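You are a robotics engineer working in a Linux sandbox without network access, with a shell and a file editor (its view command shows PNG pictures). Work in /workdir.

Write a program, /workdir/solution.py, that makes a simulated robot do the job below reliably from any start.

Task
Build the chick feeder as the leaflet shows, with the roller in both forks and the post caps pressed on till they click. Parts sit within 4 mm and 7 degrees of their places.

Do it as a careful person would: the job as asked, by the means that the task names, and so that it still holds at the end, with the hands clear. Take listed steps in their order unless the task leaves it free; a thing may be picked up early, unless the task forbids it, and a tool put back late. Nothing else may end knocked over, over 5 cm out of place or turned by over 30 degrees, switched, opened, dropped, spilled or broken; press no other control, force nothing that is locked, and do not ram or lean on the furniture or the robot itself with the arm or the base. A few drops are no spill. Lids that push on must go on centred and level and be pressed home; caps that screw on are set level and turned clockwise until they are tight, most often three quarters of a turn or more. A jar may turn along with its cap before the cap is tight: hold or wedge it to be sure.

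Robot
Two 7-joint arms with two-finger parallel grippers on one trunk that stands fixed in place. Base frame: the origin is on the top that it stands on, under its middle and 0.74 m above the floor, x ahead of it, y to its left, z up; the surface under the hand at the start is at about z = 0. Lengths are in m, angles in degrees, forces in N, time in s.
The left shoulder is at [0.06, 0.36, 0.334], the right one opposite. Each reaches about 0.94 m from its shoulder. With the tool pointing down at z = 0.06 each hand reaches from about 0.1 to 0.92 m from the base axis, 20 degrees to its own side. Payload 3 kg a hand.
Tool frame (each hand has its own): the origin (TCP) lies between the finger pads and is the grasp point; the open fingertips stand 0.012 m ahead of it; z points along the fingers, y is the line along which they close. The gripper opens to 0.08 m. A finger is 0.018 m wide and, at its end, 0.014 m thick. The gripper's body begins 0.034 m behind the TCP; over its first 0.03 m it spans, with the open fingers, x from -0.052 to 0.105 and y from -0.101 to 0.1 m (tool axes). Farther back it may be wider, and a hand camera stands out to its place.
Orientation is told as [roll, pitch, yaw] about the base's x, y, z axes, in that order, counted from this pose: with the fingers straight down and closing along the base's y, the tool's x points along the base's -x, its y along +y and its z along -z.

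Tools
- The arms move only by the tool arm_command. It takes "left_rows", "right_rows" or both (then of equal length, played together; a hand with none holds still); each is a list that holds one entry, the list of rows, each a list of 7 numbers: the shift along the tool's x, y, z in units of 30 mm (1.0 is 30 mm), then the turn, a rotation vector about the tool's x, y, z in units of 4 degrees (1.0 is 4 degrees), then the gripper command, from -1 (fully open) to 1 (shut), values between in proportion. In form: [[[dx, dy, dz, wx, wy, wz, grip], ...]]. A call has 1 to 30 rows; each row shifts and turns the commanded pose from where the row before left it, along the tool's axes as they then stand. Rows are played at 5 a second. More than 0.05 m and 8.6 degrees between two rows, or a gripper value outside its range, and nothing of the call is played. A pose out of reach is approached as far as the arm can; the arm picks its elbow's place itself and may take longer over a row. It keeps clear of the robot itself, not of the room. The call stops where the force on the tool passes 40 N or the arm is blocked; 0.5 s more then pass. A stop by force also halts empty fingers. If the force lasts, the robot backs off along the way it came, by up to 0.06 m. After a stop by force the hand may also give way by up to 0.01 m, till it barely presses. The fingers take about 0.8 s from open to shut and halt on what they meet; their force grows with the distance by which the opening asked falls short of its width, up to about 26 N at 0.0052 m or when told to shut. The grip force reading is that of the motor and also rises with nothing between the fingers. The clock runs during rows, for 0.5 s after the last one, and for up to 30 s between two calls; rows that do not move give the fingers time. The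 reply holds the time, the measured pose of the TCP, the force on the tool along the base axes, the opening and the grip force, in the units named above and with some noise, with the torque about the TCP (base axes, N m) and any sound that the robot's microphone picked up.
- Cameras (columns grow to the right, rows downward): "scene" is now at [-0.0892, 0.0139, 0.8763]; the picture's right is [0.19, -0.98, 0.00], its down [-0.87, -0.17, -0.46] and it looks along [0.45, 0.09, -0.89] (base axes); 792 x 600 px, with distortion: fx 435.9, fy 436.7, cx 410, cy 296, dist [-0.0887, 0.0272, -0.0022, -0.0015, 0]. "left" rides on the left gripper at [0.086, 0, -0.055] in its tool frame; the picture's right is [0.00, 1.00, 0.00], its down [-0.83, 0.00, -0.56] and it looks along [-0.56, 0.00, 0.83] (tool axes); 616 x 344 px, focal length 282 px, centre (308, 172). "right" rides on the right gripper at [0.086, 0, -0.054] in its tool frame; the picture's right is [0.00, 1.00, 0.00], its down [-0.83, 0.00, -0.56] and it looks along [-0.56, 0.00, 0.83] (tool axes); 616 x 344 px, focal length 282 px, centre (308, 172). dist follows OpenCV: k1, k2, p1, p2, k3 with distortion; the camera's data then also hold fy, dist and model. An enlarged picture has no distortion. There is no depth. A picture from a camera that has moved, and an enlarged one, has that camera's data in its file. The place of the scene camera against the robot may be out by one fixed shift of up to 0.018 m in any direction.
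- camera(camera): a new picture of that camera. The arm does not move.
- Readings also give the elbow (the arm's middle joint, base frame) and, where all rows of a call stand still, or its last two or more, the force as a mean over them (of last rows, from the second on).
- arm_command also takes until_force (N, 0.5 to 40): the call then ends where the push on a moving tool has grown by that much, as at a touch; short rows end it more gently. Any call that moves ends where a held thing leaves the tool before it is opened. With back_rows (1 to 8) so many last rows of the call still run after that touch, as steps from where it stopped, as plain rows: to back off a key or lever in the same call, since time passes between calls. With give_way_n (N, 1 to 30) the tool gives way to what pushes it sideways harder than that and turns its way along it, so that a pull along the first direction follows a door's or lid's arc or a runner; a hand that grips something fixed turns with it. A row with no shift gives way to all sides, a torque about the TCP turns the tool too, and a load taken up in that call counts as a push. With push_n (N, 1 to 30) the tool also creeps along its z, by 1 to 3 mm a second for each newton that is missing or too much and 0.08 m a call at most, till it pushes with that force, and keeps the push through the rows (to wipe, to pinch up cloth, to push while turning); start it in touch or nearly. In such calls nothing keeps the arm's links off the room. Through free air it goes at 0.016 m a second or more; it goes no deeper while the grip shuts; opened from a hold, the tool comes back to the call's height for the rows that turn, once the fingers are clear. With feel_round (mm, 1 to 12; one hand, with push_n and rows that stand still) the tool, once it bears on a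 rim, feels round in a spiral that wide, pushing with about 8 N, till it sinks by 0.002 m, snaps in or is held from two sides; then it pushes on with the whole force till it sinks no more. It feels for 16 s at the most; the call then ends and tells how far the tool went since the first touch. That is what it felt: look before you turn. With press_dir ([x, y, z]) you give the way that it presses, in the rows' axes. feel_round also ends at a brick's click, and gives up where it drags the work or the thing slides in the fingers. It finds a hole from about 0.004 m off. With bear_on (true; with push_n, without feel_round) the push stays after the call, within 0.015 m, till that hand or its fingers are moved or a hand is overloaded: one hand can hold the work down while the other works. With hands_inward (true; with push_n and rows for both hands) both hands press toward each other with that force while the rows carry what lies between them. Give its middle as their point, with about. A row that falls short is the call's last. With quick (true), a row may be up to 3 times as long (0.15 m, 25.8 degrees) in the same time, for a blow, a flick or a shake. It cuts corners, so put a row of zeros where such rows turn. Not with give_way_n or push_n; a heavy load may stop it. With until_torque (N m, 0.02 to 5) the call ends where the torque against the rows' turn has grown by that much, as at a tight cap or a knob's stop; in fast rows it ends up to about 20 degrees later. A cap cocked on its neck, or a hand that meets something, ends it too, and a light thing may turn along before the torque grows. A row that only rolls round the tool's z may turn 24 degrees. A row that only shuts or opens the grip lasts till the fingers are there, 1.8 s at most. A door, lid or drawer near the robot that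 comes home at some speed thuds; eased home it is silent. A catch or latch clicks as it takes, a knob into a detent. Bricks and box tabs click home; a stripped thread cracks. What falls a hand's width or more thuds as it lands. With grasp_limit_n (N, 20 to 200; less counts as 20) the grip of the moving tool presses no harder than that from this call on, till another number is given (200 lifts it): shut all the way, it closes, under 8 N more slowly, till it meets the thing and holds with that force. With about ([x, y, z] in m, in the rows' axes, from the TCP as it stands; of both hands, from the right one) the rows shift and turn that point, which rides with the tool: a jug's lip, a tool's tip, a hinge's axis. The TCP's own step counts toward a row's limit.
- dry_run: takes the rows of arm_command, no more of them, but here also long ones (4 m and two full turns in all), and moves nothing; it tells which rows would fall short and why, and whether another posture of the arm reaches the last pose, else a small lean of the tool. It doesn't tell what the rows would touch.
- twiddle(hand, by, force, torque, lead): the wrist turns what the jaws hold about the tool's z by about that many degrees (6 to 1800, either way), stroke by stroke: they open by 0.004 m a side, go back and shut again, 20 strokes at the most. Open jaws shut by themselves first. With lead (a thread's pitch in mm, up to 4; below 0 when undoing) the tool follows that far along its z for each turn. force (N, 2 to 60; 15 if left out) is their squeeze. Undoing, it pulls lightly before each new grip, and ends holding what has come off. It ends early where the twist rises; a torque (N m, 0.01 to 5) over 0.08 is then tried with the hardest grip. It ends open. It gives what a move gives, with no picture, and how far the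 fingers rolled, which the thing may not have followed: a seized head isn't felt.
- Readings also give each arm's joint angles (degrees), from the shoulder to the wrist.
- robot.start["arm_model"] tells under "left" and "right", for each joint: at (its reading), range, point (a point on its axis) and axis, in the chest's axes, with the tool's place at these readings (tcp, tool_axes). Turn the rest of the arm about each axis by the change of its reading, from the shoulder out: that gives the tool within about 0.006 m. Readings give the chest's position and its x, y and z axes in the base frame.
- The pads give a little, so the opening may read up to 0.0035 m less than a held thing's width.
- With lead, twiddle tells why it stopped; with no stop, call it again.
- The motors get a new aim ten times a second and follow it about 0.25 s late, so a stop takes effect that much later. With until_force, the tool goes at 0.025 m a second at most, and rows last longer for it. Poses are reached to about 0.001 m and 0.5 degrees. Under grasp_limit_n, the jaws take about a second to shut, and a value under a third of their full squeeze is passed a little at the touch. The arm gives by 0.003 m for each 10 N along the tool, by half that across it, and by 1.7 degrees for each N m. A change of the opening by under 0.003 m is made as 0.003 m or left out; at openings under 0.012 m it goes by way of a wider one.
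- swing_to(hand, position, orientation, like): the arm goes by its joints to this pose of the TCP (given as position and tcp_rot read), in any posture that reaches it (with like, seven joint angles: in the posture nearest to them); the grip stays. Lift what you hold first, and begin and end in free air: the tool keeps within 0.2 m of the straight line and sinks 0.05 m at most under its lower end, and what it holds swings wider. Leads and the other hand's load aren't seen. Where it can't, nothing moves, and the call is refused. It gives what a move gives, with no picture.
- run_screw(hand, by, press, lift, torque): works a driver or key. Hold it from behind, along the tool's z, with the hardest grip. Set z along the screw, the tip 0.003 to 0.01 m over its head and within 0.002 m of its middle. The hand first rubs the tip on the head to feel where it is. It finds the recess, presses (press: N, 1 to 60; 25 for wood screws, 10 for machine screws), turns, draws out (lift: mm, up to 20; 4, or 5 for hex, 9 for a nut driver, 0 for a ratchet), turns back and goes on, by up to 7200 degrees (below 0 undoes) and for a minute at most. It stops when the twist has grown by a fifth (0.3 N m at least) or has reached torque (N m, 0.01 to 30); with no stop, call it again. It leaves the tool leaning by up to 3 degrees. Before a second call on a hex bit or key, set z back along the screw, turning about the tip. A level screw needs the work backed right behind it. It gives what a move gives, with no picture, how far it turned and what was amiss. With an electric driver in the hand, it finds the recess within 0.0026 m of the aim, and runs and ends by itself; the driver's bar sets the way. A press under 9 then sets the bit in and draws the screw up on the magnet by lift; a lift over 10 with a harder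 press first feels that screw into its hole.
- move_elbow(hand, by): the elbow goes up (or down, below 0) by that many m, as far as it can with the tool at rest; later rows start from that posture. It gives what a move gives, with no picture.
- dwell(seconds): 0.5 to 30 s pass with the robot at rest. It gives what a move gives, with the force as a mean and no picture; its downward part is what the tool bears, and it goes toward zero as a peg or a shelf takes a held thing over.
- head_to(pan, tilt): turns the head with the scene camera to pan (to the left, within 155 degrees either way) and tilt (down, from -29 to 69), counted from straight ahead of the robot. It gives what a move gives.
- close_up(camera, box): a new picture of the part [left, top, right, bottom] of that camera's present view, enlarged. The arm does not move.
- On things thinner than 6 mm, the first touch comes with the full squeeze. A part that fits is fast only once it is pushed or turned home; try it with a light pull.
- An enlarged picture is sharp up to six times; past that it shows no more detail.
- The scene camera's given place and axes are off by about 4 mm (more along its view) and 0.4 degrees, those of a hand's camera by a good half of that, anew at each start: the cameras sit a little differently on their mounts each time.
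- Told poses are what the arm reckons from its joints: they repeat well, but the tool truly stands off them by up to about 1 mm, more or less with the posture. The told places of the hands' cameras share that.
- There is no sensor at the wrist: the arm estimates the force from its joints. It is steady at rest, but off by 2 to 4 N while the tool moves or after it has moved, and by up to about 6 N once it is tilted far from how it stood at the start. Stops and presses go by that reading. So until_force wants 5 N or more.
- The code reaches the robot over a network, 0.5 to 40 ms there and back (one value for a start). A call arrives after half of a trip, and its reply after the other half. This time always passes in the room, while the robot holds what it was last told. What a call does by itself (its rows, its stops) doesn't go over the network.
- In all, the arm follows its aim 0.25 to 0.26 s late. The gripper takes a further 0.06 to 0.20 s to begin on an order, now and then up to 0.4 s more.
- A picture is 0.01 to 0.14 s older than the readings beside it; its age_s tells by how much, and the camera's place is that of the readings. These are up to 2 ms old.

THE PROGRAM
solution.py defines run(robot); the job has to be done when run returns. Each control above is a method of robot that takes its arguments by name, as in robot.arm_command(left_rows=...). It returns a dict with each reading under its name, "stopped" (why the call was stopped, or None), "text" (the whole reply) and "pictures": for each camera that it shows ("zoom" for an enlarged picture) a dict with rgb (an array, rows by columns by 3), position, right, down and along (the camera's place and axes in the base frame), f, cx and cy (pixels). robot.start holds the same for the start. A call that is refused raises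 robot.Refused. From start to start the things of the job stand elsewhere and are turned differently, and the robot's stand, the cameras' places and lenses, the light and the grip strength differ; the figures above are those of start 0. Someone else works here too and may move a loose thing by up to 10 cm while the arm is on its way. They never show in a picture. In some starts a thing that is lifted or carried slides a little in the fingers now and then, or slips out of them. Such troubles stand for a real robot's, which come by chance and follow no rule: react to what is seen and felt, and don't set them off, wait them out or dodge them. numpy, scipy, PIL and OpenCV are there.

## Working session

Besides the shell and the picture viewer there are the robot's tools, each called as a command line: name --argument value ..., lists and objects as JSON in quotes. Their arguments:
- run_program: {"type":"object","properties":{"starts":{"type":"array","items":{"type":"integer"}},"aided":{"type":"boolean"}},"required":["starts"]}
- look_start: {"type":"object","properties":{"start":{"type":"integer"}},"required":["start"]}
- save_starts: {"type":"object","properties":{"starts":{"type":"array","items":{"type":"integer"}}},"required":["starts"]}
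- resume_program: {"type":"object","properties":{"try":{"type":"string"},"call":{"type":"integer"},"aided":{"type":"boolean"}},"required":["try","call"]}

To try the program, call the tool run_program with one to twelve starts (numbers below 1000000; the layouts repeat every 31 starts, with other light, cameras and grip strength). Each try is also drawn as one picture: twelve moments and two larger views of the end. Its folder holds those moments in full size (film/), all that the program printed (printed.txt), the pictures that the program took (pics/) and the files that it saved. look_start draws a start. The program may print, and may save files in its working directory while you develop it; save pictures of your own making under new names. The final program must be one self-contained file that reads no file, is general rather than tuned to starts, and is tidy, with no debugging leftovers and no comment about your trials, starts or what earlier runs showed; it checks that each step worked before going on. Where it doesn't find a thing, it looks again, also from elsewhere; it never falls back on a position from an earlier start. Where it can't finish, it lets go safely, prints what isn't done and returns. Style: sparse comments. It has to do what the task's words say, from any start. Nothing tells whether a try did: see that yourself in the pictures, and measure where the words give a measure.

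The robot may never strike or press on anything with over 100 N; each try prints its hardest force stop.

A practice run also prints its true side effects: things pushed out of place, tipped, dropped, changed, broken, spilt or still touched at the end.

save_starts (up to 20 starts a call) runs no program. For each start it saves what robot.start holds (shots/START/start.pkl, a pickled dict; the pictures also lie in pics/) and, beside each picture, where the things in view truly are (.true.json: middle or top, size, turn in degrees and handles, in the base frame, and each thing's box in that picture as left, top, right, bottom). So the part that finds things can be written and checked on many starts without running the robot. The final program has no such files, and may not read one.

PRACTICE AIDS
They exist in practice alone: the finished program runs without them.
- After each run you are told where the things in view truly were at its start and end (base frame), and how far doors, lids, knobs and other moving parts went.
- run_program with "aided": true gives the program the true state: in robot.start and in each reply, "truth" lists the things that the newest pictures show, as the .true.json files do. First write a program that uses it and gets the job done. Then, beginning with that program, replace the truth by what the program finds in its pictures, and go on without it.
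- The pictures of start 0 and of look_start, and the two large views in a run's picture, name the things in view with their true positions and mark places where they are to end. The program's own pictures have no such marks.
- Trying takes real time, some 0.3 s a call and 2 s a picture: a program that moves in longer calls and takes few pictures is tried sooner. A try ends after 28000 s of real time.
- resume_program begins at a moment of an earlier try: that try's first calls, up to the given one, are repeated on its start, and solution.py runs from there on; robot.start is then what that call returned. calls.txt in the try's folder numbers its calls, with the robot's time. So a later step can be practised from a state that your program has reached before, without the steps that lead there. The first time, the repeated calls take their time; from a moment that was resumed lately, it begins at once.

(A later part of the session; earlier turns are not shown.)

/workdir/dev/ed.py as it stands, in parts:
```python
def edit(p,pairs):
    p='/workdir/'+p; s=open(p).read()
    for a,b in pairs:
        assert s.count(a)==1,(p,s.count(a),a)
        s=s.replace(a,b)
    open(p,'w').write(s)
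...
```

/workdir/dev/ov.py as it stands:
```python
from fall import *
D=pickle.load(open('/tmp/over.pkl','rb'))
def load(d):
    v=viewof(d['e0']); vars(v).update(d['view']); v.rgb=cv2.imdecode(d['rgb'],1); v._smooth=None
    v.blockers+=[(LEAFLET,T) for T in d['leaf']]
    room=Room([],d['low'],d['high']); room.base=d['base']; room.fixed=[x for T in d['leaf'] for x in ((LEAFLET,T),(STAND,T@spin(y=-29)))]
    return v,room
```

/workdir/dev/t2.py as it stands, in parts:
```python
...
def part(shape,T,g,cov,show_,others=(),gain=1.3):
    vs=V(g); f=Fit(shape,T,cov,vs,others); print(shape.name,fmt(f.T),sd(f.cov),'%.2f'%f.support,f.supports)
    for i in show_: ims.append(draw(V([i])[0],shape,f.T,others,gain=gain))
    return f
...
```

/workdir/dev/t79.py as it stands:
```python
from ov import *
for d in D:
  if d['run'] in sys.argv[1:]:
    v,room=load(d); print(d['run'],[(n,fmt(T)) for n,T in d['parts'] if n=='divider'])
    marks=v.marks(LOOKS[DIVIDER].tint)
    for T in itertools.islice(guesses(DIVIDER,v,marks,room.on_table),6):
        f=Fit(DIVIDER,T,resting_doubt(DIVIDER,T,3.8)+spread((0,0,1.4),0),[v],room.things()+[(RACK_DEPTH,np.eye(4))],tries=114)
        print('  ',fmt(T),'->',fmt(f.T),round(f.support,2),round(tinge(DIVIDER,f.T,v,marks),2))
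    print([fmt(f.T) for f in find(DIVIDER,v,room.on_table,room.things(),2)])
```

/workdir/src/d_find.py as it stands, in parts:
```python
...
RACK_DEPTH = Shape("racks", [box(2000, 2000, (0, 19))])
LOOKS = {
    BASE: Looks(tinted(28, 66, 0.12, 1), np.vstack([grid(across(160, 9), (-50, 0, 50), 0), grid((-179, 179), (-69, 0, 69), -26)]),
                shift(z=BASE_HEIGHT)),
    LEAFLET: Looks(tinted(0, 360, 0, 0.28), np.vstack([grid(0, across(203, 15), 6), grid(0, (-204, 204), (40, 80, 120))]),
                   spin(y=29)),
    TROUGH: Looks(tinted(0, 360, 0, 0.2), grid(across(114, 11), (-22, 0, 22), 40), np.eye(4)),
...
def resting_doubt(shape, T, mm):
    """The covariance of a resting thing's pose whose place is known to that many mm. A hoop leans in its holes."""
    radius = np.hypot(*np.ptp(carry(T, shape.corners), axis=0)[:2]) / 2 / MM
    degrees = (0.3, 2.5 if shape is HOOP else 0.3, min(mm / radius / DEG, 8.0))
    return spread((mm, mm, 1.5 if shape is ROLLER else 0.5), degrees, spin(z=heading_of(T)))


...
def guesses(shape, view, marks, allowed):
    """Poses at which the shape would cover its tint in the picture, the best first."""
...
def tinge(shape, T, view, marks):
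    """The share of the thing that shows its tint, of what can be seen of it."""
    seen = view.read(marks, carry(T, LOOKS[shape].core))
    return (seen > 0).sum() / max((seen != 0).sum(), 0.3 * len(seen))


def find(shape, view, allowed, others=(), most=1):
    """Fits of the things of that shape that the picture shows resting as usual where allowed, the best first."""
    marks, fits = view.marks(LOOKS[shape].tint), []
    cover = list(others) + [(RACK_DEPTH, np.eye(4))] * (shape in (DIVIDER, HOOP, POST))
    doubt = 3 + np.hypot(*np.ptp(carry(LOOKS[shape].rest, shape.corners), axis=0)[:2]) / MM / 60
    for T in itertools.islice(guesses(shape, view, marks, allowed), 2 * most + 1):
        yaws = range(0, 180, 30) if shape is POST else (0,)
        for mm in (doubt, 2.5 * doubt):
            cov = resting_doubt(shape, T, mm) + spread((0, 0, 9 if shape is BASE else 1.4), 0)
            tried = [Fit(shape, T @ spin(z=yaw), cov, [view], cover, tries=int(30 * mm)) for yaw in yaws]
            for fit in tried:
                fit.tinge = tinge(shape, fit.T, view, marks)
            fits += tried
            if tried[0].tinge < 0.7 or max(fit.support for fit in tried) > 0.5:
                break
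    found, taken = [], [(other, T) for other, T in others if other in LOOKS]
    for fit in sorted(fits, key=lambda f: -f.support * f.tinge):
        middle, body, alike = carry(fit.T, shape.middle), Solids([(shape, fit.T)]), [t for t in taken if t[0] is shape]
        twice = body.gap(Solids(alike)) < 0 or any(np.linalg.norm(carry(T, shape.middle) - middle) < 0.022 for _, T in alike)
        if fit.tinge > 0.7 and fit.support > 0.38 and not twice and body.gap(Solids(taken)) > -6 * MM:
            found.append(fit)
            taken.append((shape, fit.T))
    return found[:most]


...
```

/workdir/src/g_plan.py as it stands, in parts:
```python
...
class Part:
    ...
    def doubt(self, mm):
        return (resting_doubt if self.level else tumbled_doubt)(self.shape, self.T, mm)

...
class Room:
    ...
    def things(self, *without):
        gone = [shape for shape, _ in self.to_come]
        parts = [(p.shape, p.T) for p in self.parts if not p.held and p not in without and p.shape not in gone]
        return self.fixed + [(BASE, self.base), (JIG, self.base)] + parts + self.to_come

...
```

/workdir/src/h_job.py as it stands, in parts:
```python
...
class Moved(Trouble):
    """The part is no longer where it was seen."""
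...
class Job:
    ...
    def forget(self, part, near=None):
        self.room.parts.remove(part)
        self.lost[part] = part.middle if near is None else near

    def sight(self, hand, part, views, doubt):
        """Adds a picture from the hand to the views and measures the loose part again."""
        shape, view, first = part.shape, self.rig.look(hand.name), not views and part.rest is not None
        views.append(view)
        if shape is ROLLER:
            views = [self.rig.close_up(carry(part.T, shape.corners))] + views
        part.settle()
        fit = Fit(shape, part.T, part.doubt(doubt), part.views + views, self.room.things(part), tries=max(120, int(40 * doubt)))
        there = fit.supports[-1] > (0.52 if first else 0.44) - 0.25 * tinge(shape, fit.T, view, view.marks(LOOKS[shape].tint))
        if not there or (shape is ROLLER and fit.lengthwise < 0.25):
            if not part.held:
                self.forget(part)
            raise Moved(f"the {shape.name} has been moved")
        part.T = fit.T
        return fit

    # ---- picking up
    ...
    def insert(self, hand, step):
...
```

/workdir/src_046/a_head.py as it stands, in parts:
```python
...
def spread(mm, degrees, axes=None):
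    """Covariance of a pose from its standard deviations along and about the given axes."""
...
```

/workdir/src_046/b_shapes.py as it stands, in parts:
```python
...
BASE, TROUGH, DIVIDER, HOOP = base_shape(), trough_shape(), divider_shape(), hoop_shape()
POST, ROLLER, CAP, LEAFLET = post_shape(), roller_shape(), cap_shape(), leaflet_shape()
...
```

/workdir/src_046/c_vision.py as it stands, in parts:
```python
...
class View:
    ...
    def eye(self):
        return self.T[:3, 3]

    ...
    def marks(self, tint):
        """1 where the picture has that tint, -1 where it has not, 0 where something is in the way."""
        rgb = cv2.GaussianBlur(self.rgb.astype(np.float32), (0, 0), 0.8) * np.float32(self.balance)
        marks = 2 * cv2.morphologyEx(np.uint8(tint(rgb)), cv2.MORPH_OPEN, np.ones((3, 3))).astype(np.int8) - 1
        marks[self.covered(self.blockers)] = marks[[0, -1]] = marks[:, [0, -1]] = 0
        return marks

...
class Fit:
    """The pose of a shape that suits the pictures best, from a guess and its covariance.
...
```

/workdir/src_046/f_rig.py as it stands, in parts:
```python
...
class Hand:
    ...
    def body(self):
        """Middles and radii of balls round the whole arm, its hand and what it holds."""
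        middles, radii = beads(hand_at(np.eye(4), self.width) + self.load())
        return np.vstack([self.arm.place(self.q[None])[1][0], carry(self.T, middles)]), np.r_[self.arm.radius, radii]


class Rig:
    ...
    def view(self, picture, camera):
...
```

View /workdir/dev/m.png

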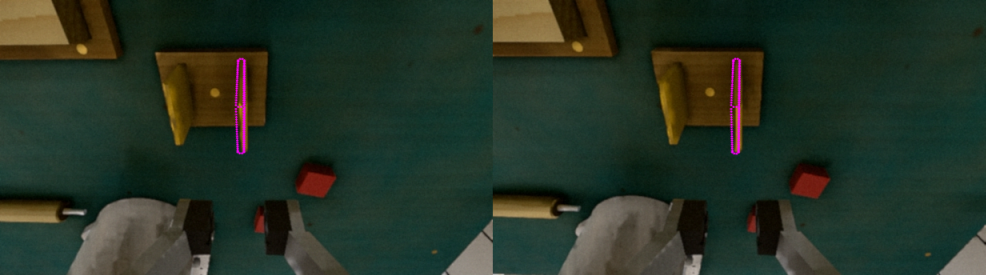

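```bash
cd /workdir && kill -- -$(cat /tmp/bash_jobs.1000/2bd730aca01f/pid) 2>/dev/null; python - <<'EOF'
import sys; sys.path.insert(0,'dev')
from ed import *
edit('src/h_job.py',[('''        fit = Fit(shape, part.T, part.doubt(doubt), part.views + views, self.room.things(part), tries=max(120, int(40 * doubt)))
        there = fit.supports[-1] > (0.52 if first else 0.44) - 0.25 * tinge(shape, fit.T, view, view.marks(LOOKS[shape].tint))
        if not there or (shape is ROLLER and fit.lengthwise < 0.25):
            if not part.held:
                self.forget(part)
            raise Moved(f"the {shape.name} has been moved")
        part.T = fit.T
        return fit
''','''        for earlier in [part.views] + [[]] * bool(part.views):
            fit = Fit(shape, part.T, part.doubt(doubt), earlier + views, self.room.things(part), tries=max(120, int(40 * doubt)))
            needed = (0.52 if first else 0.44) - 0.25 * tinge(shape, fit.T, view, view.marks(LOOKS[shape].tint))
            if fit.supports[-1] > needed and (shape is not ROLLER or fit.lengthwise > 0.25):
                part.T, part.views = fit.T, earlier
                return fit
        if not part.held:
            self.forget(part)
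        raise Moved(f"the {shape.name} has been moved")
''')])
EOF
dev/build.sh dev/dbg.py; cd dev; cat > t81.py <<'EOF'
from ov import *
import time
low=[]
for d in D[::3]:
    v,room=load(d); v.blockers=v.blockers[:-len(d['leaf'])] if d['leaf'] else v.blockers; t=time.time()
    f=find(LEAFLET,v,room.on_table); b=find(BASE,v,room.on_table,most=2)
    if not f or not b or b[0].support<0.62: print(d['run'],f,b and b[0].support,len(d['leaf']))
    low.append((f[0].support if f else 0,time.time()-t))
print(np.round(np.sort(low,axis=0)[[0,1,2,-1]],2))
for d in D:
  if d['run']=='027_start7':
    v,room=load(d); print([fmt(T) for n,T in d['parts'] if n=='hoop']); print([(fmt(f.T),round(f.support,2),round(f.tinge,2)) for f in find(HOOP,v,room.on_table,room.things(),5)])
EOF
timeout 500 python t81.py; python t79.py 047_start139 | tail -1
```

```text
[[0.71 3.34]
 [0.71 3.39]
 [0.72 3.41]
 [0.79 9.63]]
['[411.21 -95.68   3.7 ] [  0.     3.6  -90.18]', '[ 412.15 -227.9     3.7 ] [ -0.     2.98 -89.97]', '[ 411.23 -139.62    3.7 ] [ 0.   -3.46 89.76]', '[ 410.61 -183.24    3.7 ] [  0.     3.56 -90.55]', '[ 411.46 -271.76    3.7 ] [ -0.     2.86 -90.44]']
[('[412.54 -96.24   3.81] [  0.16   3.42 -90.14]', np.float64(0.74), np.float64(0.96)), ('[ 413.77 -228.9     3.6 ] [  0.05   2.73 -89.89]', np.float64(0.68), np.float64(1.0)), ('[ 412.84 -140.36    3.69] [  0.04   3.25 -90.14]', np.float64(0.72), np.float64(0.91)), ('[ 412.91 -272.75    3.15] [ 0.03 -2.71 89.64]', np.float64(0.61), np.float64(0.83)), ('[ 413.69 -205.94    3.49] [   0.09    3.74 -118.32]', np.float64(0.49), np.float64(0.83))]
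['[ 279.6  -399.31    4.66] [ 0.03 -0.01 89.7 ]', '[ 280.25 -350.21    3.87] [ 0.01 -0.01 90.03]']
```

```bash
cd /workdir && python - <<'EOF'
import sys; sys.path.insert(0,'dev')
from ed import *
edit('src/d_find.py',[
("        for mm in (doubt, 2.5 * doubt):\n","        for mm, least in ((doubt, 0.38), (2.5 * doubt, 0.55)):\n"),
("            fits += tried\n","            fits += [fit for fit in tried if fit.tinge > 0.7 and fit.support > least]\n"),
("if fit.tinge > 0.7 and fit.support > 0.38 and not twice and body.gap","if not twice and body.gap")])
EOF
dev/build.sh dev/dbg.py; cd dev; cat > t82.py <<'EOF'
from ov import *
for d in D:
  if d['run'] in sys.argv[1:]:
    v,room=load(d); print([(fmt(f.T),round(f.support,2),round(f.tinge,2)) for f in find(HOOP,v,room.on_table,room.things(),5)][3:])
    marks=v.marks(LOOKS[HOOP].tint)
    for T in itertools.islice(guesses(HOOP,v,marks,room.on_table),11):
        f=Fit(HOOP,T,resting_doubt(HOOP,T,4.4)+spread((0,0,1.4),0),[v],room.things()+[(RACK_DEPTH,np.eye(4))],tries=130)
        print('  ',fmt(T),'->',fmt(f.T),round(f.support,2),round(tinge(HOOP,f.T,v,marks),2))
EOF
python t82.py 027_start7; awk '/DROP hoop/{f=1} f' ../runs/047_start138/log.txt | grep -v "swing\|lower\|enter\|arm_c\|tumbled" | cut -c1-200 | head -48
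```

```text
[('[ 412.91 -272.75    3.15] [ 0.03 -2.71 89.64]', np.float64(0.61), np.float64(0.83)), ('[ 413.69 -205.94    3.49] [   0.09    3.74 -118.32]', np.float64(0.49), np.float64(0.83))]
   [ 414.  -232.     3.7] [  0.     0.   -91.69] -> [ 413.77 -228.9     3.6 ] [  0.05   2.73 -89.89] 0.68 1.0
   [ 410.  -102.     3.7] [  0.     0.   -95.88] -> [412.53 -96.24   3.81] [  0.16   3.42 -90.14] 0.74 0.96
   [ 412.  -144.     3.7] [  0.     0.   -91.69] -> [ 412.84 -140.36    3.69] [  0.04   3.25 -90.14] 0.72 0.91
   [ 419.  -256.     3.7] [   0.      0.   -121.03] -> [ 418.8  -254.79    3.66] [   0.02    1.5  -118.54] 0.42 0.83
   [ 416.  -278.     3.7] [ 0.    0.   92.23] -> [ 412.94 -272.78    3.14] [ 0.03 -2.7  89.64] 0.61 0.83
   [ 432.  -104.     3.7] [  0.     0.   -91.69] -> [ 434.51 -101.38    3.84] [ -0.06  -0.64 -85.4 ] 0.54 0.75
   [ 376.  -142.     3.7] [   0.      0.   -104.27] -> [ 371.76 -142.32    3.41] [  0.04   0.05 -99.76] 0.37 0.65
   [ 415.  -210.     3.7] [   0.      0.   -121.03] -> [ 413.7  -205.95    3.49] [   0.09    3.74 -118.32] 0.49 0.83
   [ 402.  -190.     3.7] [   0.      0.   -100.07] -> [ 395.14 -187.33    3.19] [  0.09   0.94 -96.07] 0.4 0.57
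   [ 387.  -100.     3.7] [ 0.    0.   79.66] -> [ 385.32 -100.      3.56] [ 0.02 -0.39 84.49] 0.4 0.65
   [ 369.  -184.     3.7] [   0.      0.   -108.46] -> [ 368.03 -184.49    3.65] [   0.05    0.1  -103.1 ] 0.34 0.61
  DROP hoop 94 [415.6 -90.1 97.4][-0.1 -3.5 90.4]
  !! Dropped test drop
  RETRIEVE hoop pic 92 [415.9 -90.3 3.2][-0.1 -3.5 90.4] None
  fallen hoop pic 94 views 4 0.71 [0.73 0.74 0.60 0.75] [427.7 -47.4 22.6][34.2 89.8 -69.1] err[0.6 0.9 -0.3] tilt 90 cpu 0.9
  REVIEWED t=349 pic 95 [('post', '[374 580 3]'), ('post', '[374 504 3]'), ('roller', '[253 259 15]'), ('cap', '[188 47 0]'), ('cap', '[255 -259 0]')] missing []
  relay None cpu 0.4
FETCH hoop [427.7 -47.4 22.6][34.2 89.8 -69.1]
  rescue None None cpu 1.5
  fetched False [427.7 -47.4 22.6][34.2 89.8 -69.1]
#253 t=349 PICK hoop left cost 0.3 tool [0.0 0.0 93.7][0.0 -0.0 90.0] part [415.1 -46.0 3.7][0.0 3.3 -89.7]
  sight pic 95 0.67 0.73 [-1.25 -0.04 0.07][0.17 -0.04 0.33] err[-1.2 -0.0 -0.3] tilt 3
  sight pic 96 0.49 0.65 [1.31 -0.51 -0.38][-0.34 -0.01 -0.12] err[0.1 -0.2 -0.7] tilt 3
  sight pic 97 0.62 0.64 [0.05 -0.14 -0.15][-0.13 -0.12 -0.13] err[0.1 -0.3 -0.8] tilt 3
  sight pic 98 0.57 0.63 [0.00 0.08 -0.09][-0.01 -0.01 0.06] err[0.1 -0.2 -0.9] tilt 3
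  held [4.0] hold vs nominal [-0.19 -0.27 -0.02][0.17 -0.09 0.12]
  measure pic 99 sup [0.64 0.68] [64 64 64] dhold [0.22 0.54 -0.08][0.44 -0.11 0.42] vs seat [0.90 1.37 62.80][0.74 -0.18 0.19] dbase [-0.16 0.05 0.27] err[0.2 0.1 -1.2] tilt 1
  measure pic 101 sup [0.67 0.78] [68 68 69] dhold [0.21 0.58 0.05][0.39 -0.09 -0.10] vs seat [0.71 0.98 25.68][0.54 -0.25 0.09] dbase [-0.21 0.09 0.14] err[-0.2 0.0 -1.1] tilt 0
  measure pic 103 sup [0.69 0.00] [69 69 69] dhold [0.10 1.29 0.01][0.85 -0.07 -0.01] vs seat [0.23 0.70 -1.25][0.59 -0.32 -0.23] dbase [0.16 -0.43 0.04] err[0.4 0.2 -1.0] tilt 0
  BUILT hoop 0.66 [-0.49 0.29 0.33][-2.25 -0.47 0.25] err[-0.4 0.2 0.5] tilt 3
  relay 4.9 cpu 5.0
#280 t=381 PICK hoop left cost 4.9 tool [-11.2 -41.0 14.3][0.0 -89.9 -0.1] part [427.7 -47.4 22.6][34.2 89.8 -69.1]
  sight pic 106 0.66 0.73 [-0.33 0.11 -0.48][-0.30 0.27 0.12] err[0.4 1.0 -0.5] tilt 90
  sight pic 107 0.63 0.68 [-0.13 0.00 -0.12][0.12 -0.16 0.06] err[0.3 1.0 -0.7] tilt 90
  sight pic 108 0.59 0.68 [-0.06 -0.01 0.25][0.19 -0.02 0.05] err[0.3 1.0 -0.6] tilt 90
  sight pic 109 0.52 0.65 [-0.31 0.01 0.50][0.29 -0.21 0.02] err[0.0 1.0 -0.4] tilt 90
  DROP hoop 59 [427.3 -46.5 82.0][172.5 89.7 69.5]
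  !! Dropped test drop
  RETRIEVE hoop pic 117 [426.9 -47.3 22.8][143.1 89.8 40.1] None
  fallen hoop pic 119 views 4 0.69 [0.68 0.74 0.63 0.71] [418.5 -53.5 23.2][149.9 89.7 55.5] err[0.8 0.6 0.0] tilt 90 cpu 0.9
  REVIEWED t=428 pic 120 [('post', '[374 580 3]'), ('post', '[374 504 3]'), ('roller', '[253 259 15]'), ('cap', '[188 47 0]'), ('cap', '[255 -259 0]')] missing []
  relay 5.2 cpu 4.9
#316 t=428 PICK hoop right cost 5.2 tool [-10.0 41.0 14.2][180.0 -89.8 179.9] part [418.5 -53.5 23.2][149.9 89.7 55.5]
  sight pic 120 0.36 0.64 [-0.18 0.16 0.12][0.24 0.06 -0.08] err[0.5 0.8 -0.1] tilt 90
  sight pic 121 0.67 0.63 [-0.69 0.20 -0.16][-0.11 0.33 0.35] err[0.1 1.0 -0.1] tilt 90
  sight pic 122 0.54 0.60 [-0.11 -0.02 -0.12][0.01 -0.17 -0.07] err[-0.0 1.0 -0.2] tilt 90
  sight pic 123 0.65 0.62 [-0.23 -0.34 -0.24][0.03 -0.36 -0.17] err[-0.4 0.6 -0.5] tilt 90
  held [3.6] hold vs nominal [-0.09 0.04 -0.19][-0.12 -0.12 0.07]
#332 t=454 OVER hoop left cost 0.0 tool [0.0 0.0 93.7][0.0 -0.0 -90.0] part [417.3 -53.5 22.8][148.4 89.5 54.0]
  !! Moved the hoop has been moved
  watch 1 t=480
  !! Blocked the hoop cannot be brought to its place
  RETRIEVE hoop pic 134 [606.1 -202.1 2.8][144.2 89.7 -156.0] None
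  fallen hoop pic 136 views 4 0.60 [0.69 0.53 0.62 0.57] [606.3 -202.6 5.4][-159.5 89.5 -99.7] err[0.4 -0.1 2.0] tilt 90 cpu 1.8
  REVIEWED t=515 pic 137 [('post', '[374 580 3]'), ('post', '[374 504 3]'), ('roller', '[253 259 15]'), ('cap', '[188 47 0]'), ('cap', '[255 -259 0]')] missing []
  relay 3.4 cpu 8.2
#367 t=515 PICK hoop right cost 3.4 tool [-10.0 -41.0 14.2][180.0 -89.5 -179.8] part [606.3 -202.6 5.4][-159.5 89.5 -99.7]
  sight pic 137 0.51 0.54 [0.10 -0.09 -0.60][-0.27 -0.21 0.41] err[0.2 0.0 1.3] tilt 90
  sight pic 138 0.49 0.51 [-0.02 0.02 -1.51][0.86 -0.21 -0.01] err[0.2 0.0 0.5] tilt 90
```

```bash
cd /workdir && ls && wc -l src/*.py && diff -rq src src_046; df -h . | tail -1; cat dev/build.sh dev/s.sh
```

```text
dev
pics
runs
shots
solution.py
src
src_024
src_027
src_033
src_034
src_037
src_038
src_040
src_043
src_044
src_046
start0
    97 src/a_head.py
   204 src/b_shapes.py
   239 src/c_vision.py
   255 src/d_find.py
   147 src/e_kin.py
   179 src/f_rig.py
   458 src/g_plan.py
   658 src/h_job.py
  2237 total
Files src/d_find.py and src_046/d_find.py differ
Files src/g_plan.py and src_046/g_plan.py differ
Files src/h_job.py and src_046/h_job.py differ
/dev/vda        252G   25G   57G  31% /
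#!/bin/sh
# build.sh [extra files...] : src + extras -> solution.py
cd /workdir && cat src/*.py "$@" > solution.py && python3 -m py_compile solution.py && rm -rf __pycache__
#!/bin/sh
# s.sh RUNPREFIX : short summary of each log of that call
for d in /workdir/runs/$1*/; do echo "== $(basename $d) built $(grep -c BUILT $d/log.txt) snaps $(grep -c snap $d/log.txt) $(tail -1 $d/log.txt)"; grep -E "!!|REFUSED|FETCH|fetched|Error|enter [1-9]|enter . False|thud|missing \['" $d/log.txt | sed 's/^ *//' | cut -c1-${W:-110} | uniq -c | sed 's/^ *1 / /' | head -${N:-10}; done
```

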